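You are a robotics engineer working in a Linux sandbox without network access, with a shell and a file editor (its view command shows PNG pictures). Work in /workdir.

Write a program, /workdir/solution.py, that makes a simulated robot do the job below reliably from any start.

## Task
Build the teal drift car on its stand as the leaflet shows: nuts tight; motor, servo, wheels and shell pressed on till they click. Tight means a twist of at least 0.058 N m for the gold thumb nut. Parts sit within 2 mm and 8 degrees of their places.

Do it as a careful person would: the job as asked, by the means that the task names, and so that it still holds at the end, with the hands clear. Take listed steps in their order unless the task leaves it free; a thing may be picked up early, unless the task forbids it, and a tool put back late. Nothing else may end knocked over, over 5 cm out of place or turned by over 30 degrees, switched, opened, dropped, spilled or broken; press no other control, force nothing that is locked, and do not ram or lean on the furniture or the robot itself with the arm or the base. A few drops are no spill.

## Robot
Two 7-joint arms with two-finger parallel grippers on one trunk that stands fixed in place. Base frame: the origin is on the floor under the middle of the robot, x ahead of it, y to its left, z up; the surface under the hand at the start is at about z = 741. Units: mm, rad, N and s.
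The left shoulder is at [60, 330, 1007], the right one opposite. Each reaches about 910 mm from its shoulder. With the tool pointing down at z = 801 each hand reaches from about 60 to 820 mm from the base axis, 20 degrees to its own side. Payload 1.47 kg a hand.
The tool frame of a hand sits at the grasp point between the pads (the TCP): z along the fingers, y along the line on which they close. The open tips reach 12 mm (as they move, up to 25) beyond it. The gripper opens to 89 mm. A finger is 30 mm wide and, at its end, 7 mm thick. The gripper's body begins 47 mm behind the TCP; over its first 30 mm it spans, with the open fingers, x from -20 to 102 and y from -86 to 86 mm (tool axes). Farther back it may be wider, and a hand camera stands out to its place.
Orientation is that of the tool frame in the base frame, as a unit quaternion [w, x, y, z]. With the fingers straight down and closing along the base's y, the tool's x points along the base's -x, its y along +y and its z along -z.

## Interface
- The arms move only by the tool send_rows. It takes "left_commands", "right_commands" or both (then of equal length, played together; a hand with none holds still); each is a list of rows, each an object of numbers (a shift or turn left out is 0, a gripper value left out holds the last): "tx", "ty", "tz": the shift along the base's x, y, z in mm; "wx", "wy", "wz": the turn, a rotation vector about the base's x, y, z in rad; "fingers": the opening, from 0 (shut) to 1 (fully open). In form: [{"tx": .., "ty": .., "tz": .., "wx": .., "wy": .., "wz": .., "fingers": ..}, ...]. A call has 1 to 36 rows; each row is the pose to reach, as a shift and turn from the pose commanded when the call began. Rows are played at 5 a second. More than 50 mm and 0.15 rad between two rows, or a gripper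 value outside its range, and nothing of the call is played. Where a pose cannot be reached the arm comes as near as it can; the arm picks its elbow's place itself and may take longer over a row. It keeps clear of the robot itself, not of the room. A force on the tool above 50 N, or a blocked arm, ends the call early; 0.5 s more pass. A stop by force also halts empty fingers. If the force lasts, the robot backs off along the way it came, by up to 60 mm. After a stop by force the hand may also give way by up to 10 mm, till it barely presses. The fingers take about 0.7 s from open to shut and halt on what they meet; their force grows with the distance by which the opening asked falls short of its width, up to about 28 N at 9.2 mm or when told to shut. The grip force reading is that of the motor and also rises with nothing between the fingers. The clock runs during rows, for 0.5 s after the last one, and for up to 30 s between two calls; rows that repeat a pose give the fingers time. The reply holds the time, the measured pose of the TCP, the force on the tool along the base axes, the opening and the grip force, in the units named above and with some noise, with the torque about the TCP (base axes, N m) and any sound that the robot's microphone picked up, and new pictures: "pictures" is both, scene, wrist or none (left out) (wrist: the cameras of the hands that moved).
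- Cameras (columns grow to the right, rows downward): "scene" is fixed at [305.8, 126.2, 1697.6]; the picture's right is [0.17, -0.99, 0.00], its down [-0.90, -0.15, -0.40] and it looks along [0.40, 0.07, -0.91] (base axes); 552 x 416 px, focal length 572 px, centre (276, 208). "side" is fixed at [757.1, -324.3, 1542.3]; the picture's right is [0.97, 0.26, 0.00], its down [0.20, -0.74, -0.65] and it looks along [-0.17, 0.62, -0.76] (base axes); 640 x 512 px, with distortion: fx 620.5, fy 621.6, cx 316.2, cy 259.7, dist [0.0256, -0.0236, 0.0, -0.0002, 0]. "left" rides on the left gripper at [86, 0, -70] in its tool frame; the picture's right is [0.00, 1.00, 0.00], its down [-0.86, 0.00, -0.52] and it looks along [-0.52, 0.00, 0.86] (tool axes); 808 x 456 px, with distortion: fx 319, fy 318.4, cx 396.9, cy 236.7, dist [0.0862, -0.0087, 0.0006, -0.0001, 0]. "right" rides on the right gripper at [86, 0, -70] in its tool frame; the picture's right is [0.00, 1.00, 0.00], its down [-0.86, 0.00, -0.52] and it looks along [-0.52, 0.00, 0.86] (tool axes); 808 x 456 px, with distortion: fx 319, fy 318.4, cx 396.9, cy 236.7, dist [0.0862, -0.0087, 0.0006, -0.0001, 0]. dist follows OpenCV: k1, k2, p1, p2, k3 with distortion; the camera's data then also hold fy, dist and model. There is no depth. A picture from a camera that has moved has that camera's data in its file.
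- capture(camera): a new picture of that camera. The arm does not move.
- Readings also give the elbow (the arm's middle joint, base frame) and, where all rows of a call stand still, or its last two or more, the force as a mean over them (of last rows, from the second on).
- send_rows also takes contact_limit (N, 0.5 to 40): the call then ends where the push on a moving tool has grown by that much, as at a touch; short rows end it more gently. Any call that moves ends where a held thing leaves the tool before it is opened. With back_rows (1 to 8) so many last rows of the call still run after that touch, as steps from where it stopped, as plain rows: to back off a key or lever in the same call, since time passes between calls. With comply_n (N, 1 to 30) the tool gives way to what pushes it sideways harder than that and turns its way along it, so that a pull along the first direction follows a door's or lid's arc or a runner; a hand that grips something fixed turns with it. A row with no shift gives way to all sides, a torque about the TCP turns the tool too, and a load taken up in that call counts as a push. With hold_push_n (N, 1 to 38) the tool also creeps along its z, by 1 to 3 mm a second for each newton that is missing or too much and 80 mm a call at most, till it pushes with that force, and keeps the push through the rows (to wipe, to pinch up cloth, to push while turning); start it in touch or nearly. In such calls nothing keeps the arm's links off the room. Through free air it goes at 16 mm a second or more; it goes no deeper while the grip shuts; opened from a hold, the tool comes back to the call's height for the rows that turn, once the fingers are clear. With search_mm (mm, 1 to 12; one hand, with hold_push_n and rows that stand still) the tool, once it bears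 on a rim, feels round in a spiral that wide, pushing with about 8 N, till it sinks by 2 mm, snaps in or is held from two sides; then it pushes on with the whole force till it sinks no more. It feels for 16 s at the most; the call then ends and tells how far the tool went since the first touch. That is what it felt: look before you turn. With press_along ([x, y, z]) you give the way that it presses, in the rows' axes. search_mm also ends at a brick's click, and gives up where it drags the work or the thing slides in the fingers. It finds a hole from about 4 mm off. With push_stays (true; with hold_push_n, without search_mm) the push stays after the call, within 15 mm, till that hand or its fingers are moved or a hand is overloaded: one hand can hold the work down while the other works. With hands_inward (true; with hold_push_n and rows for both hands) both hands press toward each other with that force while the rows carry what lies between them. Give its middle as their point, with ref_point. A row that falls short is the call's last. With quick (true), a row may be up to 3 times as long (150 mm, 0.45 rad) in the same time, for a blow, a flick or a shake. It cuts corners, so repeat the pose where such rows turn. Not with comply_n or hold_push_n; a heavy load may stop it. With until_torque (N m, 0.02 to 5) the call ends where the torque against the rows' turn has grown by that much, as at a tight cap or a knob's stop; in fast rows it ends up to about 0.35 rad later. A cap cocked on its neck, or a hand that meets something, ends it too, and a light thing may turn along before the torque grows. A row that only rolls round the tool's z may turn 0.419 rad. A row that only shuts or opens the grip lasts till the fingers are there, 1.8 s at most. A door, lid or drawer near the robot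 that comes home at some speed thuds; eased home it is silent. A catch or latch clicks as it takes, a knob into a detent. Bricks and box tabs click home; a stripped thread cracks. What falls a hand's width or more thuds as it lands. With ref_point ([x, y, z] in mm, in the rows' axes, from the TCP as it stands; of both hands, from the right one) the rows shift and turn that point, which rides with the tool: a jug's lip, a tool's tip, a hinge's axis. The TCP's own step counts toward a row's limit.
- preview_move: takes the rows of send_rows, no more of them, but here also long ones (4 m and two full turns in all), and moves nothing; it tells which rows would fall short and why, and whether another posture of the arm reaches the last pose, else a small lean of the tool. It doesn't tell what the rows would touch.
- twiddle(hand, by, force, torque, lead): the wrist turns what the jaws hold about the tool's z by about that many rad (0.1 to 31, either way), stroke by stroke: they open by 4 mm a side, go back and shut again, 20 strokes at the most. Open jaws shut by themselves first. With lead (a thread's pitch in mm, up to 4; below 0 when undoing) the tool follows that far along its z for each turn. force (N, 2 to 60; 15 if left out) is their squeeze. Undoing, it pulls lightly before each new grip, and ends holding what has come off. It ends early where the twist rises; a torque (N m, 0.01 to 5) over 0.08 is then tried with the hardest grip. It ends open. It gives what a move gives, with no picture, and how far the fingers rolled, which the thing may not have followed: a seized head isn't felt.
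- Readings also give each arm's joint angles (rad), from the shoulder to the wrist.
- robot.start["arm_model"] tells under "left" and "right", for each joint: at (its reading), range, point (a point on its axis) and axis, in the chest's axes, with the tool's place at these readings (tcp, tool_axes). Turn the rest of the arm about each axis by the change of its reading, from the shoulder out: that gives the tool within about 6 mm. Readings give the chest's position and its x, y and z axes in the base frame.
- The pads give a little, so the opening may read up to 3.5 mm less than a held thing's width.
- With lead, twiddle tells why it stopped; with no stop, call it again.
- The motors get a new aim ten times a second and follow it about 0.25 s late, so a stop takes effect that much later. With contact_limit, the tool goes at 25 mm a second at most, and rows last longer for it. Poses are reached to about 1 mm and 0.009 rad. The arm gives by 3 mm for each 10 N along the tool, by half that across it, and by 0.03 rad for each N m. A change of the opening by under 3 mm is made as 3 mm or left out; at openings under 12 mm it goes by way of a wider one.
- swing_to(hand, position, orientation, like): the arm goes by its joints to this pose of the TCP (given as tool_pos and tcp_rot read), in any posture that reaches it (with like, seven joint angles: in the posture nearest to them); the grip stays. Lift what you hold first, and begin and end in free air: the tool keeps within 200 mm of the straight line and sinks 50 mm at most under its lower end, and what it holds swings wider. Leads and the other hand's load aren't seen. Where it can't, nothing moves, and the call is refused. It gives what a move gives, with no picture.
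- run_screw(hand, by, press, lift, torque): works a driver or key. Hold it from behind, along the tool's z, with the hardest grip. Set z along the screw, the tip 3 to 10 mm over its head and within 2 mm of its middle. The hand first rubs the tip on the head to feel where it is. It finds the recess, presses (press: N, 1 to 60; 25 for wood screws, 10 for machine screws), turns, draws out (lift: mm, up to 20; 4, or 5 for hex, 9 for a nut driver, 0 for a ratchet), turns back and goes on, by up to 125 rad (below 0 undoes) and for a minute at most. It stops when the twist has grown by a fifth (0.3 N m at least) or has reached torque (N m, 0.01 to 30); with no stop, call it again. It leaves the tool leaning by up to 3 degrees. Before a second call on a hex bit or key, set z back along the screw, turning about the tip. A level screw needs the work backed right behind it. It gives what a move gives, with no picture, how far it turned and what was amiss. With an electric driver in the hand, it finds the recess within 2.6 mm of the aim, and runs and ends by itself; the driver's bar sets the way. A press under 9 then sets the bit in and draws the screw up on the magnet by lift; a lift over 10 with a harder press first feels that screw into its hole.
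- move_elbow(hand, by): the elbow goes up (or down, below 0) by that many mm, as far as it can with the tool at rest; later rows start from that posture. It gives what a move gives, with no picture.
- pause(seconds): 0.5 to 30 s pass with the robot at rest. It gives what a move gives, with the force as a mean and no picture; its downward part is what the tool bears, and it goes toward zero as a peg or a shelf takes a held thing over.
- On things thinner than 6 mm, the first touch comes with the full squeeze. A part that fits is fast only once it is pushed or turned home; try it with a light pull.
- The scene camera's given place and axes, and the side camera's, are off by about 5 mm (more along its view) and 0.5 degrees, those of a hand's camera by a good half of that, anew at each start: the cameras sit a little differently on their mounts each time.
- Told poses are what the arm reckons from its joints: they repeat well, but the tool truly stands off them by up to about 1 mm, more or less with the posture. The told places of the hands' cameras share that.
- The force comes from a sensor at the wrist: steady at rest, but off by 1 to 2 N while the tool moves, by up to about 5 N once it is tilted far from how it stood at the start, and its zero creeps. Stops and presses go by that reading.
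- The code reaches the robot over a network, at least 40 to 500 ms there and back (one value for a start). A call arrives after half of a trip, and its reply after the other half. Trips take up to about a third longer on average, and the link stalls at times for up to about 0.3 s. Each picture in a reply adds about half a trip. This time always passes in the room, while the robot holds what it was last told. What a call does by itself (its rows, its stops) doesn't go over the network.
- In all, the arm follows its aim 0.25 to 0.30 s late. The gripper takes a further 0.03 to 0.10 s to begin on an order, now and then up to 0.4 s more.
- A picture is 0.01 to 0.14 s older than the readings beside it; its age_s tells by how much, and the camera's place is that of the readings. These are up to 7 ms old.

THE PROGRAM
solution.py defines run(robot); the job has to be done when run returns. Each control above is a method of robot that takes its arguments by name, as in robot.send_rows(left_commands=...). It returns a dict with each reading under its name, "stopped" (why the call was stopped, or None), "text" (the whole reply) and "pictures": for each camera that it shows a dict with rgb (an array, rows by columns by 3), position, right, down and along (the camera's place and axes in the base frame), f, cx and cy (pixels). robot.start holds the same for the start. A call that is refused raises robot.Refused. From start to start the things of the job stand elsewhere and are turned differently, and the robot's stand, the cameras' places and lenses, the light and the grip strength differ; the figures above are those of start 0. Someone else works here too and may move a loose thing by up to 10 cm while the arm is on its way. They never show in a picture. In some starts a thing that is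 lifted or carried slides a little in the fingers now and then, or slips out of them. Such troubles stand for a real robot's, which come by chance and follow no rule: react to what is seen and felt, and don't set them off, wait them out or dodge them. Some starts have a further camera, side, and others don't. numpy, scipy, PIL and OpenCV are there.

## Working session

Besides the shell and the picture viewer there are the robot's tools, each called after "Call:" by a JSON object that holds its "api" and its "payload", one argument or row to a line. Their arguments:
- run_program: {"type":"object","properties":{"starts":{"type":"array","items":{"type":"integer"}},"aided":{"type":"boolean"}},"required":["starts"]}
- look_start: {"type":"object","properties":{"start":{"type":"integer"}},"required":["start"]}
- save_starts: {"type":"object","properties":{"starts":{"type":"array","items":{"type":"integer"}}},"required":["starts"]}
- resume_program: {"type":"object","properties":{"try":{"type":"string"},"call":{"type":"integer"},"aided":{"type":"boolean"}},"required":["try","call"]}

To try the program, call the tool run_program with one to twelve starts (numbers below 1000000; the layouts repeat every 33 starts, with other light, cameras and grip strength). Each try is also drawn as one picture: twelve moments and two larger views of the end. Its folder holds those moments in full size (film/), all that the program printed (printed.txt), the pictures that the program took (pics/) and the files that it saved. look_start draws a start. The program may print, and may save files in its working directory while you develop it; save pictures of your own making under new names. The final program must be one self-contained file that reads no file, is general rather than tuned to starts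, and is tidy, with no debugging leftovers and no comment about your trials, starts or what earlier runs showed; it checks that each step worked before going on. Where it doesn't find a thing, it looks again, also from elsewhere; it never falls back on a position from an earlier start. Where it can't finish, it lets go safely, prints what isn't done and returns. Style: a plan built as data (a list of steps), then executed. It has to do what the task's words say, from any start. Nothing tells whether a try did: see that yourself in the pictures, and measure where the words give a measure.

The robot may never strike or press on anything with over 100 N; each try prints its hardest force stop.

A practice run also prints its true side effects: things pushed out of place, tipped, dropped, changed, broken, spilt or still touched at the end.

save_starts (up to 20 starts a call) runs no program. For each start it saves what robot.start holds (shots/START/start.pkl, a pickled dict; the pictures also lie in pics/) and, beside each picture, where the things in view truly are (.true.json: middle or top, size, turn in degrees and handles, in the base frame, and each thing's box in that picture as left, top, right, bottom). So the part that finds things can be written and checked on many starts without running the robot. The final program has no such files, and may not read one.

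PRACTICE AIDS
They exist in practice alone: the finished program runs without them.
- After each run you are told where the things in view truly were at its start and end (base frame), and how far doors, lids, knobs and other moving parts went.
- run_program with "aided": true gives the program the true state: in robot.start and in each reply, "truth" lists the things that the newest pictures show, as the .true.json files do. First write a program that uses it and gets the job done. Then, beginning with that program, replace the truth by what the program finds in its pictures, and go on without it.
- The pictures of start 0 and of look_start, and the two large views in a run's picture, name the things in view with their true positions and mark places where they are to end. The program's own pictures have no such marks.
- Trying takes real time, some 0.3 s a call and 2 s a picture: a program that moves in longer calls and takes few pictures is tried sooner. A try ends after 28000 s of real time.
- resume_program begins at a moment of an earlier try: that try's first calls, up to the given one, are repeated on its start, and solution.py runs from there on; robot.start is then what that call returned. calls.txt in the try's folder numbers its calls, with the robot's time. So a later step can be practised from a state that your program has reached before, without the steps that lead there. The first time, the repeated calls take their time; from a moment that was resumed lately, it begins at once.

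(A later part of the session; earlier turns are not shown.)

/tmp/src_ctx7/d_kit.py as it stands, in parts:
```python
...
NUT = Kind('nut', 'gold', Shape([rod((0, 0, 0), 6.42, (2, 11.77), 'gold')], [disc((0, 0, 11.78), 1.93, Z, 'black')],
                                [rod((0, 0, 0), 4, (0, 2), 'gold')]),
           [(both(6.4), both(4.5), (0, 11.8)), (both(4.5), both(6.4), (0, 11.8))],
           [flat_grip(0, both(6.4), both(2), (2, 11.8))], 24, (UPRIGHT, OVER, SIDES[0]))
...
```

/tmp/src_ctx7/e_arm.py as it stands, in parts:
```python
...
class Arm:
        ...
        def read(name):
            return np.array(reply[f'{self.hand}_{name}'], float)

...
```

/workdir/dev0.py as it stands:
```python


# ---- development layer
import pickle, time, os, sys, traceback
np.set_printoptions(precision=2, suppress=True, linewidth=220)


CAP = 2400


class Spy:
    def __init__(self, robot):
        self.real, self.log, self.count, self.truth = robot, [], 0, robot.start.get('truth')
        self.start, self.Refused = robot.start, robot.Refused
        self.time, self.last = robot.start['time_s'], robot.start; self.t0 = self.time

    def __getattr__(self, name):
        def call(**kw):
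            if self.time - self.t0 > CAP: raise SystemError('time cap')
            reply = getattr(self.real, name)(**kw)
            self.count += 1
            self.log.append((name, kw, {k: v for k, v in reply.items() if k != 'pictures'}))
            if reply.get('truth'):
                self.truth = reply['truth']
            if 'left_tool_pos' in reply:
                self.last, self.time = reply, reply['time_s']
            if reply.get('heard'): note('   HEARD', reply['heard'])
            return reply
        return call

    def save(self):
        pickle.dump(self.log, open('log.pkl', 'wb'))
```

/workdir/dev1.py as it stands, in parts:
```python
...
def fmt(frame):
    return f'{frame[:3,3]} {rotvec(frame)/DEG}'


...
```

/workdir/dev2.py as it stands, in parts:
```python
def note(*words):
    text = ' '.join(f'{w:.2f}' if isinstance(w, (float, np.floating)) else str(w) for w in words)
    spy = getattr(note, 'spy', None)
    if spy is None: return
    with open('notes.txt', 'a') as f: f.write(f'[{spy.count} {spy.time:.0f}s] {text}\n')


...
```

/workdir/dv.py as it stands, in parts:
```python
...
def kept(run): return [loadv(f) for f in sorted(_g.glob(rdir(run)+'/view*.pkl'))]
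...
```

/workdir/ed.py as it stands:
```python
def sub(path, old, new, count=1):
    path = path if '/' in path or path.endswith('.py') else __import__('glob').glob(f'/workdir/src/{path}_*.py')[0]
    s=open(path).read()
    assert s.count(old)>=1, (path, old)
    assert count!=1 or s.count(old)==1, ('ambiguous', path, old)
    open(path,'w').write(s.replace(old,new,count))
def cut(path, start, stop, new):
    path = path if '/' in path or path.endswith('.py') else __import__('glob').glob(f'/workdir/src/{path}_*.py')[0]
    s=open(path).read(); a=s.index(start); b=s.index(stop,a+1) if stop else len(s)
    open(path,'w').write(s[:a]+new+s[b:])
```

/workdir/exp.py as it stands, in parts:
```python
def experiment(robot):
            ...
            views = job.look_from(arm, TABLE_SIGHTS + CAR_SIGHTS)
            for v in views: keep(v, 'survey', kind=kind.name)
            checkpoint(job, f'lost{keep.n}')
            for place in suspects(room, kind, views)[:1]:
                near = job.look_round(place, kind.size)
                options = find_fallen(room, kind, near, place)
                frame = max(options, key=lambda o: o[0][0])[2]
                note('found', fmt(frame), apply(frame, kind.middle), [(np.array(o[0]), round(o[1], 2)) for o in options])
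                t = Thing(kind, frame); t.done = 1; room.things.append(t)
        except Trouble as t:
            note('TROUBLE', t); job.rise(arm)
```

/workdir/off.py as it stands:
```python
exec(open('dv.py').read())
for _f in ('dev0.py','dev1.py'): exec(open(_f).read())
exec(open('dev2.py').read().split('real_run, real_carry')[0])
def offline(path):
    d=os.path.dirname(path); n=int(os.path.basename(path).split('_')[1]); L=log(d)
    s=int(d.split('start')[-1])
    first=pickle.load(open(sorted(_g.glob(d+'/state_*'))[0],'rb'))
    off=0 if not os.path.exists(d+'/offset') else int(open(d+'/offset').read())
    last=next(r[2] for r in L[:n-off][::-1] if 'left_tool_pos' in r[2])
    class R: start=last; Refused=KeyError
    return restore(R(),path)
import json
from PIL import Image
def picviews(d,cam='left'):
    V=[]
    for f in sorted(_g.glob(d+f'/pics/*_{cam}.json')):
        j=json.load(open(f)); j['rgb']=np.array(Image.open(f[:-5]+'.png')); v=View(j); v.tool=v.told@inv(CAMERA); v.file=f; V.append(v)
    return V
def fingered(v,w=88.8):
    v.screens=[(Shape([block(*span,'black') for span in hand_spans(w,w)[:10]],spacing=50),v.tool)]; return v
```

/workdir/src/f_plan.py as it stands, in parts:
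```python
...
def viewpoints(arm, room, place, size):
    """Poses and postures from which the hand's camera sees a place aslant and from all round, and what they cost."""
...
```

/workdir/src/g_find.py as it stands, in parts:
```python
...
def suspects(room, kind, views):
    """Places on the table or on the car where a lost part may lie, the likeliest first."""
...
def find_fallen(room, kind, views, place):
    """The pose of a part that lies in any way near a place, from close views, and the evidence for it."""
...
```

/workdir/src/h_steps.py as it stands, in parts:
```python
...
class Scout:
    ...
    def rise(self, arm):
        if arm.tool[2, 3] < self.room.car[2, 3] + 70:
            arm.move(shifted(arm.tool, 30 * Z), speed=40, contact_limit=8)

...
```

Call:
{"api": "run_program", "payload": {
  "starts": [2,7,16,22,27,30,31,18],
  "aided": true
}}

```text
start 2: the program ran to its end; ended at 68 s after 43 calls; force stops 0; side effects: none; picture: runs/024_start2/film.png
truly, at the start (base frame, mm): green speed controller middle [432.0, 151.0, 745.0], turned -16.0 degrees; yellow battery middle [513.0, 244.0, 747.0], turned -61.0 degrees; pink foam bumper middle [765.0, 465.0, 747.0], turned -36.0 degrees; red top deck middle [680.0, 72.0, 754.0], turned -120.0 degrees; orange kit motor middle [550.0, 140.0, 750.0], turned -116.0 degrees; blue steering servo middle [663.0, 284.0, 749.0], turned 61.0 degrees; gold thumb nut middle [759.0, 369.0, 748.0], turned 22.0 degrees; gold thumb nut middle [448.0, -11.0, 746.0], turned 179.0 degrees; white-spoked kit wheel middle [563.0, 345.0, 758.0], turned -12.0 degrees; white-spoked kit wheel middle [606.0, 335.0, 758.0], turned -12.0 degrees; white-spoked kit wheel middle [590.0, 13.0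, 758.0], turned -176.0 degrees; white-spoked kit wheel middle [634.0, 16.0, 758.0], turned -176.0 degrees; teal body shell middle [779.0, 237.0, 764.0], turned 178.0 degrees; wheel rack middle [583.0, 340.0, 746.0], turned -102.0 degrees; wheel rack middle [611.0, 14.0, 746.0], turned -86.0 degrees; kit chassis middle [655.0, 175.0, 810.0], turned -90.0 degrees
truly, at the end (base frame, mm): green speed controller middle [432.0, 151.0, 745.0], turned -16.0 degrees; yellow battery middle [513.0, 244.0, 747.0], turned -61.0 degrees; pink foam bumper middle [765.0, 465.0, 747.0], turned -36.0 degrees; red top deck middle [680.0, 72.0, 754.0], turned -120.0 degrees; orange kit motor middle [650.0, 164.0, 807.0], turned -90.0 degrees; blue steering servo middle [663.0, 284.0, 749.0], turned 61.0 degrees; gold thumb nut middle [759.0, 369.0, 748.0], turned 22.0 degrees; gold thumb nut middle [448.0, -11.0, 746.0], turned 179.0 degrees; white-spoked kit wheel middle [563.0, 345.0, 758.0], turned -12.0 degrees; white-spoked kit wheel middle [606.0, 335.0, 758.0], turned -12.0 degrees; white-spoked kit wheel middle [590.0, 13.0, 758.0], turned -176.0 degrees; white-spoked kit wheel middle [634.0, 16.0, 758.0], turned -176.0 degrees; teal body shell middle [779.0, 237.0, 764.0], turned 178.0 degrees; kit chassis middle [655.0, 175.0, 810.0], turned -90.0 degrees; deck rest middle [680.0, 72.0, 747.0], turned -120.0 degrees; wheel rack middle [583.0, 340.0, 746.0], turned -102.0 degrees
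Traceback (most recent call last):
  File "solution.py", line 2274, in run
    globals().get('experiment', real_run)(robot)
    ~~~~~~~~~~~~~~~~~~~~~~~~~~~~~~~~~~~~~^^^^^^^
  File "solution.py", line 2314, in experiment
    checkpoint(job, f'lost{keep.n}')
    ~~~~~~~~~~^^^^^^^^^^^^^^^^^^^^^^
  File "solution.py", line 2228, in checkpoint
    pickle.dump(st, open(f'state_{spy.count:04d}_{tag}.pkl', 'wb'))
    ~~~~~~~~~~~^^^^^^^^^^^^^^^^^^^^^^^^^^^^^^^^^^^^^^^^^^^^^^^^^^^^
AttributeError: Can't get local object 'Spy.__getattr__.<locals>.call'

start 7: the program ran to its end; ended at 76 s after 43 calls; force stops 0; side effects: none; picture: runs/024_start7/film.png
truly, at the start (base frame, mm): green speed controller middle [707.0, 221.0, 747.0], turned 103.0 degrees; yellow battery middle [545.0, 136.0, 747.0], turned 45.0 degrees; pink foam bumper middle [570.0, 402.0, 747.0], turned 81.0 degrees; red top deck middle [744.0, 43.0, 754.0], turned -111.0 degrees; orange kit motor middle [634.0, 239.0, 750.0], turned -113.0 degrees; blue steering servo middle [668.0, 372.0, 749.0], turned 93.0 degrees; gold thumb nut middle [711.0, 365.0, 748.0], turned -169.0 degrees; gold thumb nut middle [461.0, 46.0, 746.0], turned 47.0 degrees; white-spoked kit wheel middle [627.0, 317.0, 758.0], turned -23.0 degrees; white-spoked kit wheel middle [668.0, 300.0, 758.0], turned -23.0 degrees; white-spoked kit wheel middle [624.0, 21.0, 758.0], turned -171.0 degrees; white-spoked kit wheel middle [667.0, 28.0, 758.0], turned -171.0 degrees; teal body shell middle [544.0, -121.0, 764.0], turned 131.0 degrees; wheel rack middle [647.0, 309.0, 746.0], turned -113.0 degrees; kit chassis middle [655.0, 125.0, 810.0], turned -90.0 degrees
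truly, at the end (base frame, mm): green speed controller middle [707.0, 221.0, 747.0], turned 103.0 degrees; yellow battery middle [545.0, 136.0, 747.0], turned 45.0 degrees; pink foam bumper middle [570.0, 402.0, 747.0], turned 81.0 degrees; red top deck middle [744.0, 43.0, 754.0], turned -111.0 degrees; orange kit motor middle [526.0, 226.0, 749.0], turned -68.0 degrees; blue steering servo middle [668.0, 372.0, 749.0], turned 93.0 degrees; gold thumb nut middle [711.0, 365.0, 748.0], turned -169.0 degrees; gold thumb nut middle [461.0, 46.0, 746.0], turned 47.0 degrees; white-spoked kit wheel middle [627.0, 317.0, 758.0], turned -23.0 degrees; white-spoked kit wheel middle [668.0, 300.0, 758.0], turned -23.0 degrees; white-spoked kit wheel middle [624.0, 21.0, 758.0], turned -171.0 degrees; white-spoked kit wheel middle [667.0, 28.0, 758.0], turned -171.0 degrees; teal body shell middle [544.0, -121.0, 764.0], turned 131.0 degrees; kit chassis middle [655.0, 125.0, 810.0], turned -90.0 degrees; wheel rack middle [645.0, 24.0, 746.0], turned -80.0 degrees; deck rest middle [744.0, 43.0, 747.0], turned -111.0 degrees
Traceback (most recent call last):
  File "solution.py", line 2274, in run
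    globals().get('experiment', real_run)(robot)
    ~~~~~~~~~~~~~~~~~~~~~~~~~~~~~~~~~~~~~^^^^^^^
  File "solution.py", line 2314, in experiment
    checkpoint(job, f'lost{keep.n}')
    ~~~~~~~~~~^^^^^^^^^^^^^^^^^^^^^^
  File "solution.py", line 2228, in checkpoint
    pickle.dump(st, open(f'state_{spy.count:04d}_{tag}.pkl', 'wb'))
    ~~~~~~~~~~~^^^^^^^^^^^^^^^^^^^^^^^^^^^^^^^^^^^^^^^^^^^^^^^^^^^^
AttributeError: Can't get local object 'Spy.__getattr__.<locals>.call'

start 16: the program ran to its end; ended at 80 s after 42 calls; force stops 0; side effects: none; picture: runs/024_start16/film.png
truly, at the start (base frame, mm): green speed controller middle [503.0, 344.0, 747.0], turned 69.0 degrees; yellow battery middle [538.0, 88.0, 747.0], turned -143.0 degrees; pink foam bumper middle [740.0, 371.0, 747.0], turned -169.0 degrees; red top deck middle [775.0, 86.0, 754.0], turned -58.0 degrees; orange kit motor middle [719.0, 438.0, 750.0], turned -81.0 degrees; blue steering servo middle [788.0, 276.0, 749.0], turned -112.0 degrees; gold thumb nut middle [710.0, 252.0, 748.0], turned -149.0 degrees; gold thumb nut middle [589.0, 258.0, 748.0], turned -88.0 degrees; white-spoked kit wheel middle [604.0, 322.0, 758.0], turned 11.0 degrees; white-spoked kit wheel middle [647.0, 330.0, 758.0], turned 11.0 degrees; white-spoked kit wheel middle [610.0, 67.0, 758.0], turned 161.0 degrees; white-spoked kit wheel middle [651.0, 53.0, 758.0], turned 161.0 degrees; teal body shell middle [427.0, 119.0, 762.0], turned 17.0 degrees; wheel rack middle [630.0, 60.0, 746.0], turned -109.0 degrees; kit chassis middle [656.0, 175.0, 810.0], turned -90.0 degrees; red start lamp middle [608.0, -260.0, 755.0], turned -84.0 degrees
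truly, at the end (base frame, mm): green speed controller middle [503.0, 344.0, 747.0], turned 69.0 degrees; yellow battery middle [538.0, 88.0, 747.0], turned -143.0 degrees; pink foam bumper middle [740.0, 371.0, 747.0], turned -169.0 degrees; red top deck middle [775.0, 86.0, 754.0], turned -58.0 degrees; orange kit motor middle [624.0, 324.0, 753.0], turned -78.0 degrees; blue steering servo middle [788.0, 276.0, 749.0], turned -112.0 degrees; gold thumb nut middle [710.0, 252.0, 748.0], turned -149.0 degrees; gold thumb nut middle [589.0, 258.0, 748.0], turned -88.0 degrees; white-spoked kit wheel middle [604.0, 322.0, 758.0], turned 11.0 degrees; white-spoked kit wheel middle [647.0, 330.0, 758.0], turned 11.0 degrees; white-spoked kit wheel middle [610.0, 67.0, 758.0], turned 161.0 degrees; white-spoked kit wheel middle [651.0, 53.0, 758.0], turned 161.0 degrees; teal body shell middle [427.0, 119.0, 762.0], turned 17.0 degrees; kit chassis middle [656.0, 175.0, 810.0], turned -90.0 degrees; wheel rack middle [630.0, 60.0, 746.0], turned -109.0 degrees; wheel rack middle [625.0, 326.0, 746.0], turned -79.0 degrees
Traceback (most recent call last):
  File "solution.py", line 2274, in run
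    globals().get('experiment', real_run)(robot)
    ~~~~~~~~~~~~~~~~~~~~~~~~~~~~~~~~~~~~~^^^^^^^
  File "solution.py", line 2314, in experiment
    checkpoint(job, f'lost{keep.n}')
    ~~~~~~~~~~^^^^^^^^^^^^^^^^^^^^^^
  File "solution.py", line 2228, in checkpoint
    pickle.dump(st, open(f'state_{spy.count:04d}_{tag}.pkl', 'wb'))
    ~~~~~~~~~~~^^^^^^^^^^^^^^^^^^^^^^^^^^^^^^^^^^^^^^^^^^^^^^^^^^^^
AttributeError: Can't get local object 'Spy.__getattr__.<locals>.call'

start 22: the program ran to its end; ended at 125 s after 60 calls; force stops 0; side effects: none; picture: runs/024_start22/film.png
truly, at the start (base frame, mm): green speed controller middle [584.0, 225.0, 747.0], turned -30.0 degrees; yellow battery middle [706.0, 366.0, 747.0], turned -38.0 degrees; pink foam bumper middle [735.0, 64.0, 747.0], turned -89.0 degrees; red top deck middle [761.0, -26.0, 754.0], turned -110.0 degrees; orange kit motor middle [538.0, 290.0, 750.0], turned 168.0 degrees; blue steering servo middle [720.0, 265.0, 749.0], turned 172.0 degrees; gold thumb nut middle [566.0, 168.0, 748.0], turned 33.0 degrees; gold thumb nut middle [443.0, 114.0, 746.0], turned 143.0 degrees; white-spoked kit wheel middle [667.0, 221.0, 758.0], turned -10.0 degrees; white-spoked kit wheel middle [710.0, 213.0, 758.0], turned -10.0 degrees; white-spoked kit wheel middle [539.0, -22.0, 758.0], turned -167.0 degrees; white-spoked kit wheel middle [582.0, -12.0, 758.0], turned -167.0 degrees; teal body shell middle [621.0, -129.0, 764.0], turned -114.0 degrees; wheel rack middle [560.0, -17.0, 746.0], turned -77.0 degrees; green start lamp middle [540.0, -340.0, 755.0], turned -81.0 degrees; red start lamp middle [608.0, -310.0, 755.0], turned -84.0 degrees
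truly, at the end (base frame, mm): green speed controller middle [584.0, 225.0, 747.0], turned -30.0 degrees; yellow battery middle [706.0, 366.0, 747.0], turned -38.0 degrees; pink foam bumper middle [735.0, 64.0, 747.0], turned -89.0 degrees; red top deck middle [760.0, -26.0, 754.0], turned -110.0 degrees; orange kit motor middle [768.0, 26.0, 749.0], turned 70.0 degrees; blue steering servo middle [720.0, 265.0, 749.0], turned 172.0 degrees; gold thumb nut middle [443.0, 114.0, 746.0], turned 143.0 degrees; white-spoked kit wheel middle [667.0, 221.0, 758.0], turned -10.0 degrees; white-spoked kit wheel middle [710.0, 213.0, 758.0], turned -10.0 degrees; white-spoked kit wheel middle [539.0, -22.0, 758.0], turned -167.0 degrees; white-spoked kit wheel middle [582.0, -12.0, 758.0], turned -167.0 degrees; teal body shell middle [621.0, -129.0, 764.0], turned -114.0 degrees; kit chassis middle [655.0, 125.0, 810.0], turned -90.0 degrees; wheel rack middle [688.0, 217.0, 746.0], turned -101.0 degrees; wheel rack middle [560.0, -17.0, 746.0], turned -77.0 degrees; deck rest middle [761.0, -26.0, 747.0], turned -110.0 degrees
Traceback (most recent call last):
  File "solution.py", line 2274, in run
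    globals().get('experiment', real_run)(robot)
    ~~~~~~~~~~~~~~~~~~~~~~~~~~~~~~~~~~~~~^^^^^^^
  File "solution.py", line 2314, in experiment
    checkpoint(job, f'lost{keep.n}')
    ~~~~~~~~~~^^^^^^^^^^^^^^^^^^^^^^
  File "solution.py", line 2228, in checkpoint
    pickle.dump(st, open(f'state_{spy.count:04d}_{tag}.pkl', 'wb'))
    ~~~~~~~~~~~^^^^^^^^^^^^^^^^^^^^^^^^^^^^^^^^^^^^^^^^^^^^^^^^^^^^
AttributeError: Can't get local object 'Spy.__getattr__.<locals>.call'

start 27: the program ran to its end; ended at 78 s after 41 calls; force stops 0; side effects: none; picture: runs/024_start27/film.png
truly, at the start (base frame, mm): green speed controller middle [777.0, 348.0, 747.0], turned 107.0 degrees; yellow battery middle [687.0, 271.0, 747.0], turned -21.0 degrees; pink foam bumper middle [738.0, 184.0, 747.0], turned -18.0 degrees; red top deck middle [759.0, 24.0, 754.0], turned -86.0 degrees; orange kit motor middle [444.0, 184.0, 748.0], turned -139.0 degrees; blue steering servo middle [798.0, 276.0, 749.0], turned 133.0 degrees; gold thumb nut middle [515.0, 147.0, 748.0], turned -10.0 degrees; gold thumb nut middle [672.0, 213.0, 748.0], turned -63.0 degrees; white-spoked kit wheel middle [550.0, 215.0, 758.0], turned -13.0 degrees; white-spoked kit wheel middle [593.0, 205.0, 758.0], turned -13.0 degrees; white-spoked kit wheel middle [603.0, 17.0, 758.0], turned 149.0 degrees; white-spoked kit wheel middle [641.0, -6.0, 758.0], turned 149.0 degrees; teal body shell middle [684.0, -113.0, 764.0], turned -67.0 degrees; wheel rack middle [570.0, 210.0, 746.0], turned -103.0 degrees; green start lamp middle [540.0, -340.0, 755.0], turned -81.0 degrees; red start lamp middle [608.0, -310.0, 755.0], turned -84.0 degrees
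truly, at the end (base frame, mm): green speed controller middle [777.0, 348.0, 747.0], turned 107.0 degrees; yellow battery middle [687.0, 271.0, 747.0], turned -21.0 degrees; pink foam bumper middle [738.0, 184.0, 747.0], turned -18.0 degrees; red top deck middle [759.0, 24.0, 754.0], turned -86.0 degrees; orange kit motor middle [454.0, 255.0, 747.0], turned 39.0 degrees; blue steering servo middle [798.0, 276.0, 749.0], turned 133.0 degrees; gold thumb nut middle [515.0, 147.0, 748.0], turned -10.0 degrees; gold thumb nut middle [672.0, 213.0, 748.0], turned -63.0 degrees; white-spoked kit wheel middle [550.0, 215.0, 758.0], turned -13.0 degrees; white-spoked kit wheel middle [593.0, 205.0, 758.0], turned -13.0 degrees; white-spoked kit wheel middle [603.0, 17.0, 758.0], turned 149.0 degrees; white-spoked kit wheel middle [641.0, -6.0, 758.0], turned 149.0 degrees; teal body shell middle [684.0, -113.0, 764.0], turned -67.0 degrees; kit chassis middle [655.0, 125.0, 810.0], turned -90.0 degrees; wheel rack middle [570.0, 210.0, 746.0], turned -103.0 degrees; wheel rack middle [622.0, 6.0, 746.0], turned -121.0 degrees
Traceback (most recent call last):
  File "solution.py", line 2274, in run
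    globals().get('experiment', real_run)(robot)
    ~~~~~~~~~~~~~~~~~~~~~~~~~~~~~~~~~~~~~^^^^^^^
  File "solution.py", line 2314, in experiment
    checkpoint(job, f'lost{keep.n}')
    ~~~~~~~~~~^^^^^^^^^^^^^^^^^^^^^^
  File "solution.py", line 2228, in checkpoint
    pickle.dump(st, open(f'state_{spy.count:04d}_{tag}.pkl', 'wb'))
    ~~~~~~~~~~~^^^^^^^^^^^^^^^^^^^^^^^^^^^^^^^^^^^^^^^^^^^^^^^^^^^^
AttributeError: Can't get local object 'Spy.__getattr__.<locals>.call'

start 30: the program ran to its end; ended at 79 s after 41 calls; force stops 0; side effects: none; picture: runs/024_start30/film.png
truly, at the start (base frame, mm): green speed controller middle [707.0, -13.0, 747.0], turned 56.0 degrees; yellow battery middle [735.0, 261.0, 747.0], turned -17.0 degrees; pink foam bumper middle [560.0, 269.0, 747.0], turned -5.0 degrees; red top deck middle [621.0, -46.0, 754.0], turned -104.0 degrees; orange kit motor middle [471.0, 222.0, 748.0], turned -120.0 degrees; blue steering servo middle [571.0, 311.0, 749.0], turned 38.0 degrees; gold thumb nut middle [537.0, 233.0, 748.0], turned -37.0 degrees; gold thumb nut middle [699.0, -83.0, 748.0], turned 179.0 degrees; white-spoked kit wheel middle [566.0, 191.0, 758.0], turned -2.0 degrees; white-spoked kit wheel middle [610.0, 189.0, 758.0], turned -2.0 degrees; white-spoked kit wheel middle [611.0, 67.0, 758.0], turned 168.0 degrees; white-spoked kit wheel middle [654.0, 57.0, 758.0], turned 168.0 degrees; teal body shell middle [459.0, 59.0, 763.0], turned -165.0 degrees; wheel rack middle [587.0, 190.0, 746.0], turned -92.0 degrees; deck rest middle [621.0, -46.0, 747.0], turned -104.0 degrees; kit chassis middle [656.0, 125.0, 810.0], turned -90.0 degrees
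truly, at the end (base frame, mm): green speed controller middle [707.0, -13.0, 747.0], turned 56.0 degrees; yellow battery middle [735.0, 261.0, 747.0], turned -17.0 degrees; pink foam bumper middle [560.0, 269.0, 747.0], turned -5.0 degrees; red top deck middle [621.0, -46.0, 754.0], turned -104.0 degrees; orange kit motor middle [587.0, 185.0, 753.0], turned 92.0 degrees; blue steering servo middle [571.0, 311.0, 749.0], turned 38.0 degrees; gold thumb nut middle [537.0, 233.0, 748.0], turned -37.0 degrees; gold thumb nut middle [699.0, -83.0, 748.0], turned 179.0 degrees; white-spoked kit wheel middle [566.0, 191.0, 758.0], turned 0.0 degrees; white-spoked kit wheel middle [610.0, 190.0, 758.0], turned -2.0 degrees; white-spoked kit wheel middle [611.0, 67.0, 758.0], turned 168.0 degrees; white-spoked kit wheel middle [654.0, 57.0, 758.0], turned 168.0 degrees; teal body shell middle [459.0, 59.0, 763.0], turned -165.0 degrees; kit chassis middle [656.0, 125.0, 810.0], turned -90.0 degrees; wheel rack middle [632.0, 62.0, 746.0], turned -102.0 degrees; wheel rack middle [587.0, 190.0, 746.0], turned -92.0 degrees
Traceback (most recent call last):
  File "solution.py", line 2274, in run
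    globals().get('experiment', real_run)(robot)
    ~~~~~~~~~~~~~~~~~~~~~~~~~~~~~~~~~~~~~^^^^^^^
  File "solution.py", line 2314, in experiment
    checkpoint(job, f'lost{keep.n}')
    ~~~~~~~~~~^^^^^^^^^^^^^^^^^^^^^^
  File "solution.py", line 2228, in checkpoint
    pickle.dump(st, open(f'state_{spy.count:04d}_{tag}.pkl', 'wb'))
    ~~~~~~~~~~~^^^^^^^^^^^^^^^^^^^^^^^^^^^^^^^^^^^^^^^^^^^^^^^^^^^^
AttributeError: Can't get local object 'Spy.__getattr__.<locals>.call'

start 31: the program ran to its end; ended at 76 s after 47 calls; force stops 0; side effects: none; picture: runs/024_start31/film.png
truly, at the start (base frame, mm): green speed controller middle [692.0, 276.0, 747.0], turned 2.0 degrees; yellow battery middle [721.0, 343.0, 747.0], turned -98.0 degrees; pink foam bumper middle [570.0, 125.0, 747.0], turned -45.0 degrees; red top deck middle [791.0, 66.0, 754.0], turned -108.0 degrees; orange kit motor middle [722.0, 103.0, 750.0], turned -40.0 degrees; blue steering servo middle [792.0, 158.0, 749.0], turned 34.0 degrees; gold thumb nut middle [691.0, 35.0, 748.0], turned -5.0 degrees; gold thumb nut middle [535.0, 171.0, 748.0], turned -30.0 degrees; white-spoked kit wheel middle [570.0, 311.0, 758.0], turned 23.0 degrees; white-spoked kit wheel middle [611.0, 329.0, 758.0], turned 23.0 degrees; white-spoked kit wheel middle [591.0, 56.0, 758.0], turned -177.0 degrees; white-spoked kit wheel middle [635.0, 58.0, 758.0], turned -177.0 degrees; teal body shell middle [574.0, -58.0, 764.0], turned 66.0 degrees; green start lamp middle [540.0, -290.0, 755.0], turned -81.0 degrees; red start lamp middle [608.0, -260.0, 755.0], turned -84.0 degrees
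truly, at the end (base frame, mm): green speed controller middle [692.0, 276.0, 747.0], turned 2.0 degrees; yellow battery middle [721.0, 343.0, 747.0], turned -98.0 degrees; pink foam bumper middle [570.0, 125.0, 747.0], turned -45.0 degrees; red top deck middle [791.0, 66.0, 754.0], turned -108.0 degrees; orange kit motor middle [455.0, 105.0, 754.0], turned -155.0 degrees; blue steering servo middle [792.0, 158.0, 749.0], turned 34.0 degrees; gold thumb nut middle [691.0, 35.0, 748.0], turned -5.0 degrees; gold thumb nut middle [535.0, 171.0, 748.0], turned -30.0 degrees; white-spoked kit wheel middle [570.0, 311.0, 758.0], turned 23.0 degrees; white-spoked kit wheel middle [611.0, 329.0, 758.0], turned 23.0 degrees; white-spoked kit wheel middle [591.0, 56.0, 758.0], turned -177.0 degrees; white-spoked kit wheel middle [635.0, 58.0, 758.0], turned -177.0 degrees; teal body shell middle [574.0, -58.0, 764.0], turned 66.0 degrees; kit chassis middle [656.0, 175.0, 810.0], turned -90.0 degrees; wheel rack middle [613.0, 57.0, 746.0], turned -87.0 degrees; wheel rack middle [590.0, 320.0, 746.0], turned -67.0 degrees
Traceback (most recent call last):
  File "solution.py", line 2274, in run
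    globals().get('experiment', real_run)(robot)
    ~~~~~~~~~~~~~~~~~~~~~~~~~~~~~~~~~~~~~^^^^^^^
  File "solution.py", line 2314, in experiment
    checkpoint(job, f'lost{keep.n}')
    ~~~~~~~~~~^^^^^^^^^^^^^^^^^^^^^^
  File "solution.py", line 2228, in checkpoint
    pickle.dump(st, open(f'state_{spy.count:04d}_{tag}.pkl', 'wb'))
    ~~~~~~~~~~~^^^^^^^^^^^^^^^^^^^^^^^^^^^^^^^^^^^^^^^^^^^^^^^^^^^^
AttributeError: Can't get local object 'Spy.__getattr__.<locals>.call'

start 18: the program ran to its end; ended at 84 s after 45 calls; force stops 0; side effects: none; picture: runs/024_start18/film.png
truly, at the start (base frame, mm): green speed controller middle [537.0, 223.0, 747.0], turned 132.0 degrees; yellow battery middle [755.0, 453.0, 747.0], turned 57.0 degrees; pink foam bumper middle [720.0, -40.0, 747.0], turned 123.0 degrees; red top deck middle [766.0, 162.0, 754.0], turned -99.0 degrees; orange kit motor middle [646.0, 44.0, 750.0], turned -90.0 degrees; blue steering servo middle [644.0, 252.0, 749.0], turned 89.0 degrees; gold thumb nut middle [712.0, 299.0, 748.0], turned -93.0 degrees; gold thumb nut middle [541.0, 133.0, 748.0], turned 70.0 degrees; white-spoked kit wheel middle [585.0, 346.0, 758.0], turned -23.0 degrees; white-spoked kit wheel middle [626.0, 329.0, 758.0], turned -23.0 degrees; white-spoked kit wheel middle [537.0, 55.0, 758.0], turned 180.0 degrees; white-spoked kit wheel middle [581.0, 54.0, 758.0], turned 180.0 degrees; teal body shell middle [581.0, -83.0, 764.0], turned -108.0 degrees; wheel rack middle [558.0, 55.0, 746.0], turned -90.0 degrees; wheel rack middle [605.0, 338.0, 746.0], turned -113.0 degrees
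truly, at the end (base frame, mm): green speed controller middle [537.0, 223.0, 747.0], turned 132.0 degrees; yellow battery middle [755.0, 453.0, 747.0], turned 57.0 degrees; pink foam bumper middle [720.0, -40.0, 747.0], turned 123.0 degrees; red top deck middle [766.0, 162.0, 754.0], turned -99.0 degrees; orange kit motor middle [427.0, 42.0, 747.0], turned -85.0 degrees; blue steering servo middle [644.0, 252.0, 749.0], turned 89.0 degrees; gold thumb nut middle [712.0, 299.0, 748.0], turned -93.0 degrees; gold thumb nut middle [541.0, 133.0, 748.0], turned 70.0 degrees; white-spoked kit wheel middle [585.0, 346.0, 758.0], turned -23.0 degrees; white-spoked kit wheel middle [626.0, 329.0, 758.0], turned -23.0 degrees; white-spoked kit wheel middle [537.0, 55.0, 758.0], turned 180.0 degrees; white-spoked kit wheel middle [581.0, 54.0, 758.0], turned 180.0 degrees; teal body shell middle [581.0, -83.0, 764.0], turned -108.0 degrees; kit chassis middle [655.0, 175.0, 810.0], turned -90.0 degrees; deck rest middle [766.0, 162.0, 747.0], turned -99.0 degrees; wheel rack middle [605.0, 338.0, 746.0], turned -113.0 degrees
Traceback (most recent call last):
  File "solution.py", line 2274, in run
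    globals().get('experiment', real_run)(robot)
    ~~~~~~~~~~~~~~~~~~~~~~~~~~~~~~~~~~~~~^^^^^^^
  File "solution.py", line 2314, in experiment
    checkpoint(job, f'lost{keep.n}')
    ~~~~~~~~~~^^^^^^^^^^^^^^^^^^^^^^
  File "solution.py", line 2228, in checkpoint
    pickle.dump(st, open(f'state_{spy.count:04d}_{tag}.pkl', 'wb'))
    ~~~~~~~~~~~^^^^^^^^^^^^^^^^^^^^^^^^^^^^^^^^^^^^^^^^^^^^^^^^^^^^
AttributeError: Can't get local object 'Spy.__getattr__.<locals>.call'
```

```bash
cd /workdir && python - <<'E'
from ed import *
sub('dev0.py',"class Spy:\n","class Spy:\n    step = 0\n\n")
sub('exp.py',"""room.things.append(t)
        except Trouble as t:
            note('TROUBLE', t); job.rise(arm)""","""room.things.append(t)
        except Exception as t:
            note('TROUBLE', traceback.format_exc()); job.rise(arm)""")
E
./build.sh dev0.py dev1.py dev2.py exp.py
cat > /tmp/r10.py <<'E'
exec(open('off.py').read())
d='runs/023_start37'; job,k=offline(sorted(_g.glob(d+'/state_*'))[-1]); room=job.room
V=[fingered(v) for v in [v for v in kept(d) if v.tag=='survey'][-6:]]
room.things=[t for t in room.things if t.seat or t.kind is not NUT]
p=suspects(room,NUT,V)[0]; t0=time.time()
for o in find_fallen(room,NUT,V[-2:],p): print(o[0],o[1],fmt(o[2]))
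print(time.time()-t0, viewpoints(job.right,room,p,12)[0])
E
python /tmp/r10.py
```

```text
(np.float64(278.93704866994835), np.float64(0.7056155558624584)) 0.47794117647058826 [698.41 123.89 818.38] [ 65.14 -65.22 -71.17]
(np.float64(275.1623553263381), np.float64(0.6573983895164001)) 0.5238095238095238 [685.21 124.46 820.61] [82.7  73.22 60.68]
(np.float64(276.4797386930688), np.float64(0.6563634264166995)) 0.546875 [685.36 124.51 820.65] [87.42 72.   58.98]
(np.float64(264.20178950403425), np.float64(0.6405850339620258)) 0.3088235294117647 [690.7  121.05 825.02] [-165.88    2.07  -28.22]
(np.float64(264.4554574609866), np.float64(0.644381665929691)) 0.39473684210526316 [692.43 129.8  821.63] [104.68  -0.98  -0.72]
0.5104432106018066 22.912289333665644
```

Call:
{"api": "run_program", "payload": {
  "starts": [2,7,16,27,30,18],
  "aided": true
}}

```text
start 2: the program ran to its end; ended at 640 s after 393 calls; force stops 0; side effects: none; picture: runs/025_start2/film.png
truly, at the start (base frame, mm): green speed controller middle [432.0, 151.0, 745.0], turned -16.0 degrees; yellow battery middle [513.0, 244.0, 747.0], turned -61.0 degrees; pink foam bumper middle [765.0, 465.0, 747.0], turned -36.0 degrees; red top deck middle [680.0, 72.0, 754.0], turned -120.0 degrees; orange kit motor middle [550.0, 140.0, 750.0], turned -116.0 degrees; blue steering servo middle [663.0, 284.0, 749.0], turned 61.0 degrees; gold thumb nut middle [759.0, 369.0, 748.0], turned 22.0 degrees; gold thumb nut middle [448.0, -11.0, 746.0], turned 179.0 degrees; white-spoked kit wheel middle [563.0, 345.0, 758.0], turned -12.0 degrees; white-spoked kit wheel middle [606.0, 335.0, 758.0], turned -12.0 degrees; white-spoked kit wheel middle [590.0, 13.0, 758.0], turned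 -176.0 degrees; white-spoked kit wheel middle [634.0, 16.0, 758.0], turned -176.0 degrees; teal body shell middle [779.0, 237.0, 764.0], turned 178.0 degrees; wheel rack middle [583.0, 340.0, 746.0], turned -102.0 degrees; wheel rack middle [611.0, 14.0, 746.0], turned -86.0 degrees; kit chassis middle [655.0, 175.0, 810.0], turned -90.0 degrees
truly, at the end (base frame, mm): green speed controller middle [453.0, 243.0, 745.0], turned -10.0 degrees; yellow battery middle [515.0, -82.0, 749.0], turned 48.0 degrees; pink foam bumper middle [605.0, 109.0, 747.0], turned 35.0 degrees; red top deck middle [583.0, 335.0, 747.0], turned -3.0 degrees; orange kit motor middle [650.0, 176.0, 809.0], turned -98.0 degrees; blue steering servo middle [690.0, 199.0, 808.0], turned -180.0 degrees; gold thumb nut middle [502.0, 82.0, 749.0], turned 64.0 degrees; gold thumb nut middle [679.0, 79.0, 752.0], turned -175.0 degrees; white-spoked kit wheel middle [563.0, 345.0, 758.0], turned -12.0 degrees; white-spoked kit wheel middle [604.0, 336.0, 758.0], turned 168.0 degrees; white-spoked kit wheel middle [590.0, 13.0, 758.0], turned -176.0 degrees; white-spoked kit wheel middle [634.0, 16.0, 758.0], turned -176.0 degrees; teal body shell middle [404.0, 408.0, 762.0], turned 42.0 degrees; wheel rack middle [583.0, 340.0, 746.0], turned -102.0 degrees; green start lamp middle [540.0, -290.0, 755.0], turned -81.0 degrees; blue gantry beam middle [552.0, -525.0, 755.0], turned -90.0 degrees

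start 7: the program ran to its end; ended at 622 s after 375 calls; force stops 0; side effects: none; picture: runs/025_start7/film.png
truly, at the start (base frame, mm): green speed controller middle [707.0, 221.0, 747.0], turned 103.0 degrees; yellow battery middle [545.0, 136.0, 747.0], turned 45.0 degrees; pink foam bumper middle [570.0, 402.0, 747.0], turned 81.0 degrees; red top deck middle [744.0, 43.0, 754.0], turned -111.0 degrees; orange kit motor middle [634.0, 239.0, 750.0], turned -113.0 degrees; blue steering servo middle [668.0, 372.0, 749.0], turned 93.0 degrees; gold thumb nut middle [711.0, 365.0, 748.0], turned -169.0 degrees; gold thumb nut middle [461.0, 46.0, 746.0], turned 47.0 degrees; white-spoked kit wheel middle [627.0, 317.0, 758.0], turned -23.0 degrees; white-spoked kit wheel middle [668.0, 300.0, 758.0], turned -23.0 degrees; white-spoked kit wheel middle [624.0, 21.0, 758.0], turned -171.0 degrees; white-spoked kit wheel middle [667.0, 28.0, 758.0], turned -171.0 degrees; teal body shell middle [544.0, -121.0, 764.0], turned 131.0 degrees; wheel rack middle [647.0, 309.0, 746.0], turned -113.0 degrees; kit chassis middle [655.0, 125.0, 810.0], turned -90.0 degrees
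truly, at the end (base frame, mm): green speed controller middle [597.0, 125.0, 806.0], turned 92.0 degrees; yellow battery middle [425.0, -48.0, 747.0], turned 141.0 degrees; pink foam bumper middle [645.0, 305.0, 751.0], turned 60.0 degrees; red top deck middle [656.0, 47.0, 748.0], turned 115.0 degrees; orange kit motor middle [674.0, 195.0, 750.0], turned -102.0 degrees; blue steering servo middle [501.0, 221.0, 753.0], turned 45.0 degrees; gold thumb nut middle [649.0, 129.0, 806.0], turned 25.0 degrees; gold thumb nut middle [502.0, 119.0, 749.0], turned -73.0 degrees; white-spoked kit wheel middle [626.0, 318.0, 759.0], turned 157.0 degrees; white-spoked kit wheel middle [668.0, 300.0, 758.0], turned -23.0 degrees; white-spoked kit wheel middle [624.0, 20.0, 758.0], turned -171.0 degrees; white-spoked kit wheel middle [667.0, 28.0, 758.0], turned -170.0 degrees; teal body shell middle [607.0, -91.0, 764.0], turned 117.0 degrees; wheel rack middle [645.0, 24.0, 746.0], turned -80.0 degrees; kit chassis middle [656.0, 125.0, 810.0], turned -90.0 degrees; deck rest middle [744.0, 43.0, 747.0], turned -111.0 degrees

start 16: the program ran to its end; ended at 692 s after 376 calls; force stops 0; side effects: none; picture: runs/025_start16/film.png
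truly, at the start (base frame, mm): green speed controller middle [503.0, 344.0, 747.0], turned 69.0 degrees; yellow battery middle [538.0, 88.0, 747.0], turned -143.0 degrees; pink foam bumper middle [740.0, 371.0, 747.0], turned -169.0 degrees; red top deck middle [775.0, 86.0, 754.0], turned -58.0 degrees; orange kit motor middle [719.0, 438.0, 750.0], turned -81.0 degrees; blue steering servo middle [788.0, 276.0, 749.0], turned -112.0 degrees; gold thumb nut middle [710.0, 252.0, 748.0], turned -149.0 degrees; gold thumb nut middle [589.0, 258.0, 748.0], turned -88.0 degrees; white-spoked kit wheel middle [604.0, 322.0, 758.0], turned 11.0 degrees; white-spoked kit wheel middle [647.0, 330.0, 758.0], turned 11.0 degrees; white-spoked kit wheel middle [610.0, 67.0, 758.0], turned 161.0 degrees; white-spoked kit wheel middle [651.0, 53.0, 758.0], turned 161.0 degrees; teal body shell middle [427.0, 119.0, 762.0], turned 17.0 degrees; wheel rack middle [630.0, 60.0, 746.0], turned -109.0 degrees; kit chassis middle [656.0, 175.0, 810.0], turned -90.0 degrees; red start lamp middle [608.0, -260.0, 755.0], turned -84.0 degrees
truly, at the end (base frame, mm): green speed controller middle [625.0, 254.0, 747.0], turned -86.0 degrees; yellow battery middle [703.0, 66.0, 747.0], turned -96.0 degrees; pink foam bumper middle [739.0, 371.0, 747.0], turned -169.0 degrees; red top deck middle [626.0, 44.0, 747.0], turned 160.0 degrees; orange kit motor middle [625.0, 319.0, 753.0], turned -74.0 degrees; blue steering servo middle [660.0, 166.0, 808.0], turned 1.0 degrees; gold thumb nut middle [535.0, -6.0, 749.0], turned 171.0 degrees; gold thumb nut middle [670.0, 179.0, 806.0], turned 72.0 degrees; white-spoked kit wheel middle [603.0, 322.0, 758.0], turned 11.0 degrees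; white-spoked kit wheel middle [647.0, 330.0, 758.0], turned 11.0 degrees; white-spoked kit wheel middle [609.0, 67.0, 759.0], turned 160.0 degrees; white-spoked kit wheel middle [650.0, 53.0, 758.0], turned -19.0 degrees; teal body shell middle [463.0, 291.0, 763.0], turned 29.0 degrees; wheel rack middle [625.0, 326.0, 746.0], turned -79.0 degrees; kit chassis middle [656.0, 175.0, 810.0], turned -90.0 degrees; green start lamp middle [540.0, -290.0, 755.0], turned -81.0 degrees

start 27: the program ran to its end; ended at 703 s after 423 calls; force stops 0; side effects: none; picture: runs/025_start27/film.png
truly, at the start (base frame, mm): green speed controller middle [777.0, 348.0, 747.0], turned 107.0 degrees; yellow battery middle [687.0, 271.0, 747.0], turned -21.0 degrees; pink foam bumper middle [738.0, 184.0, 747.0], turned -18.0 degrees; red top deck middle [759.0, 24.0, 754.0], turned -86.0 degrees; orange kit motor middle [444.0, 184.0, 748.0], turned -139.0 degrees; blue steering servo middle [798.0, 276.0, 749.0], turned 133.0 degrees; gold thumb nut middle [515.0, 147.0, 748.0], turned -10.0 degrees; gold thumb nut middle [672.0, 213.0, 748.0], turned -63.0 degrees; white-spoked kit wheel middle [550.0, 215.0, 758.0], turned -13.0 degrees; white-spoked kit wheel middle [593.0, 205.0, 758.0], turned -13.0 degrees; white-spoked kit wheel middle [603.0, 17.0, 758.0], turned 149.0 degrees; white-spoked kit wheel middle [641.0, -6.0, 758.0], turned 149.0 degrees; teal body shell middle [684.0, -113.0, 764.0], turned -67.0 degrees; wheel rack middle [570.0, 210.0, 746.0], turned -103.0 degrees; green start lamp middle [540.0, -340.0, 755.0], turned -81.0 degrees; red start lamp middle [608.0, -310.0, 755.0], turned -84.0 degrees
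truly, at the end (base frame, mm): green speed controller middle [624.0, 124.0, 812.0], turned 9.0 degrees; yellow battery middle [534.0, -58.0, 747.0], turned -46.0 degrees; pink foam bumper middle [582.0, 229.0, 750.0], turned 57.0 degrees; red top deck middle [761.0, 26.0, 746.0], turned 172.0 degrees; orange kit motor middle [454.0, 254.0, 747.0], turned 38.0 degrees; blue steering servo middle [632.0, 187.0, 749.0], turned -22.0 degrees; gold thumb nut middle [501.0, 46.0, 749.0], turned 86.0 degrees; gold thumb nut middle [739.0, 54.0, 749.0], turned -164.0 degrees; white-spoked kit wheel middle [550.0, 215.0, 758.0], turned -13.0 degrees; white-spoked kit wheel middle [593.0, 205.0, 758.0], turned -13.0 degrees; white-spoked kit wheel middle [757.0, 31.0, 752.0], turned -148.0 degrees; white-spoked kit wheel middle [642.0, -6.0, 758.0], turned 149.0 degrees; teal body shell middle [684.0, -113.0, 764.0], turned -67.0 degrees; wheel rack middle [623.0, 5.0, 746.0], turned -121.0 degrees; deck rest middle [759.0, 25.0, 747.0], turned -87.0 degrees; kit chassis middle [656.0, 125.0, 810.0], turned -90.0 degrees

start 30: the program ran to its end; ended at 560 s after 338 calls; force stops 0; side effects: none; picture: runs/025_start30/film.png
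truly, at the start (base frame, mm): green speed controller middle [707.0, -13.0, 747.0], turned 56.0 degrees; yellow battery middle [735.0, 261.0, 747.0], turned -17.0 degrees; pink foam bumper middle [560.0, 269.0, 747.0], turned -5.0 degrees; red top deck middle [621.0, -46.0, 754.0], turned -104.0 degrees; orange kit motor middle [471.0, 222.0, 748.0], turned -120.0 degrees; blue steering servo middle [571.0, 311.0, 749.0], turned 38.0 degrees; gold thumb nut middle [537.0, 233.0, 748.0], turned -37.0 degrees; gold thumb nut middle [699.0, -83.0, 748.0], turned 179.0 degrees; white-spoked kit wheel middle [566.0, 191.0, 758.0], turned -2.0 degrees; white-spoked kit wheel middle [610.0, 189.0, 758.0], turned -2.0 degrees; white-spoked kit wheel middle [611.0, 67.0, 758.0], turned 168.0 degrees; white-spoked kit wheel middle [654.0, 57.0, 758.0], turned 168.0 degrees; teal body shell middle [459.0, 59.0, 763.0], turned -165.0 degrees; wheel rack middle [587.0, 190.0, 746.0], turned -92.0 degrees; deck rest middle [621.0, -46.0, 747.0], turned -104.0 degrees; kit chassis middle [656.0, 125.0, 810.0], turned -90.0 degrees
truly, at the end (base frame, mm): green speed controller middle [667.0, -14.0, 747.0], turned 37.0 degrees; yellow battery middle [719.0, 52.0, 749.0], turned -51.0 degrees; pink foam bumper middle [635.0, -29.0, 759.0], turned 130.0 degrees; red top deck middle [621.0, -46.0, 754.0], turned -104.0 degrees; orange kit motor middle [584.0, 181.0, 753.0], turned 93.0 degrees; blue steering servo middle [622.0, -7.0, 747.0], turned 107.0 degrees; gold thumb nut middle [599.0, -94.0, 749.0], turned 169.0 degrees; gold thumb nut middle [641.0, -55.0, 762.0], turned -49.0 degrees; white-spoked kit wheel middle [562.0, 189.0, 758.0], turned -3.0 degrees; white-spoked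 kit wheel middle [606.0, 187.0, 758.0], turned -1.0 degrees; white-spoked kit wheel middle [611.0, 67.0, 758.0], turned 168.0 degrees; white-spoked kit wheel middle [654.0, 57.0, 758.0], turned 168.0 degrees; teal body shell middle [357.0, -107.0, 762.0], turned -44.0 degrees; kit chassis middle [655.0, 125.0, 810.0], turned -90.0 degrees; wheel rack middle [632.0, 62.0, 746.0], turned -102.0 degrees; wheel rack middle [584.0, 188.0, 746.0], turned -92.0 degrees

start 18: the program ran to its end; ended at 686 s after 365 calls; force stops 0; side effects: none; picture: runs/025_start18/film.png
truly, at the start (base frame, mm): green speed controller middle [537.0, 223.0, 747.0], turned 132.0 degrees; yellow battery middle [755.0, 453.0, 747.0], turned 57.0 degrees; pink foam bumper middle [720.0, -40.0, 747.0], turned 123.0 degrees; red top deck middle [766.0, 162.0, 754.0], turned -99.0 degrees; orange kit motor middle [646.0, 44.0, 750.0], turned -90.0 degrees; blue steering servo middle [644.0, 252.0, 749.0], turned 89.0 degrees; gold thumb nut middle [712.0, 299.0, 748.0], turned -93.0 degrees; gold thumb nut middle [541.0, 133.0, 748.0], turned 70.0 degrees; white-spoked kit wheel middle [585.0, 346.0, 758.0], turned -23.0 degrees; white-spoked kit wheel middle [626.0, 329.0, 758.0], turned -23.0 degrees; white-spoked kit wheel middle [537.0, 55.0, 758.0], turned 180.0 degrees; white-spoked kit wheel middle [581.0, 54.0, 758.0], turned 180.0 degrees; teal body shell middle [581.0, -83.0, 764.0], turned -108.0 degrees; wheel rack middle [558.0, 55.0, 746.0], turned -90.0 degrees; wheel rack middle [605.0, 338.0, 746.0], turned -113.0 degrees
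truly, at the end (base frame, mm): green speed controller middle [662.0, 178.0, 808.0], turned 147.0 degrees; yellow battery middle [799.0, 380.0, 747.0], turned 61.0 degrees; pink foam bumper middle [670.0, 179.0, 816.0], turned -138.0 degrees; red top deck middle [780.0, 143.0, 750.0], turned -97.0 degrees; orange kit motor middle [427.0, 43.0, 747.0], turned -82.0 degrees; blue steering servo middle [427.0, 251.0, 747.0], turned -139.0 degrees; gold thumb nut middle [633.0, 155.0, 755.0], turned -166.0 degrees; gold thumb nut middle [503.0, 159.0, 748.0], turned 50.0 degrees; white-spoked kit wheel middle [585.0, 346.0, 758.0], turned -23.0 degrees; white-spoked kit wheel middle [626.0, 329.0, 758.0], turned -23.0 degrees; white-spoked kit wheel middle [537.0, 55.0, 758.0], turned 180.0 degrees; white-spoked kit wheel middle [581.0, 54.0, 758.0], turned 180.0 degrees; teal body shell middle [511.0, 122.0, 770.0], turned -96.0 degrees; wheel rack middle [558.0, 55.0, 746.0], turned -90.0 degrees; kit chassis middle [655.0, 175.0, 810.0], turned -90.0 degrees; wheel rack middle [605.0, 338.0, 746.0], turned -113.0 degrees
```

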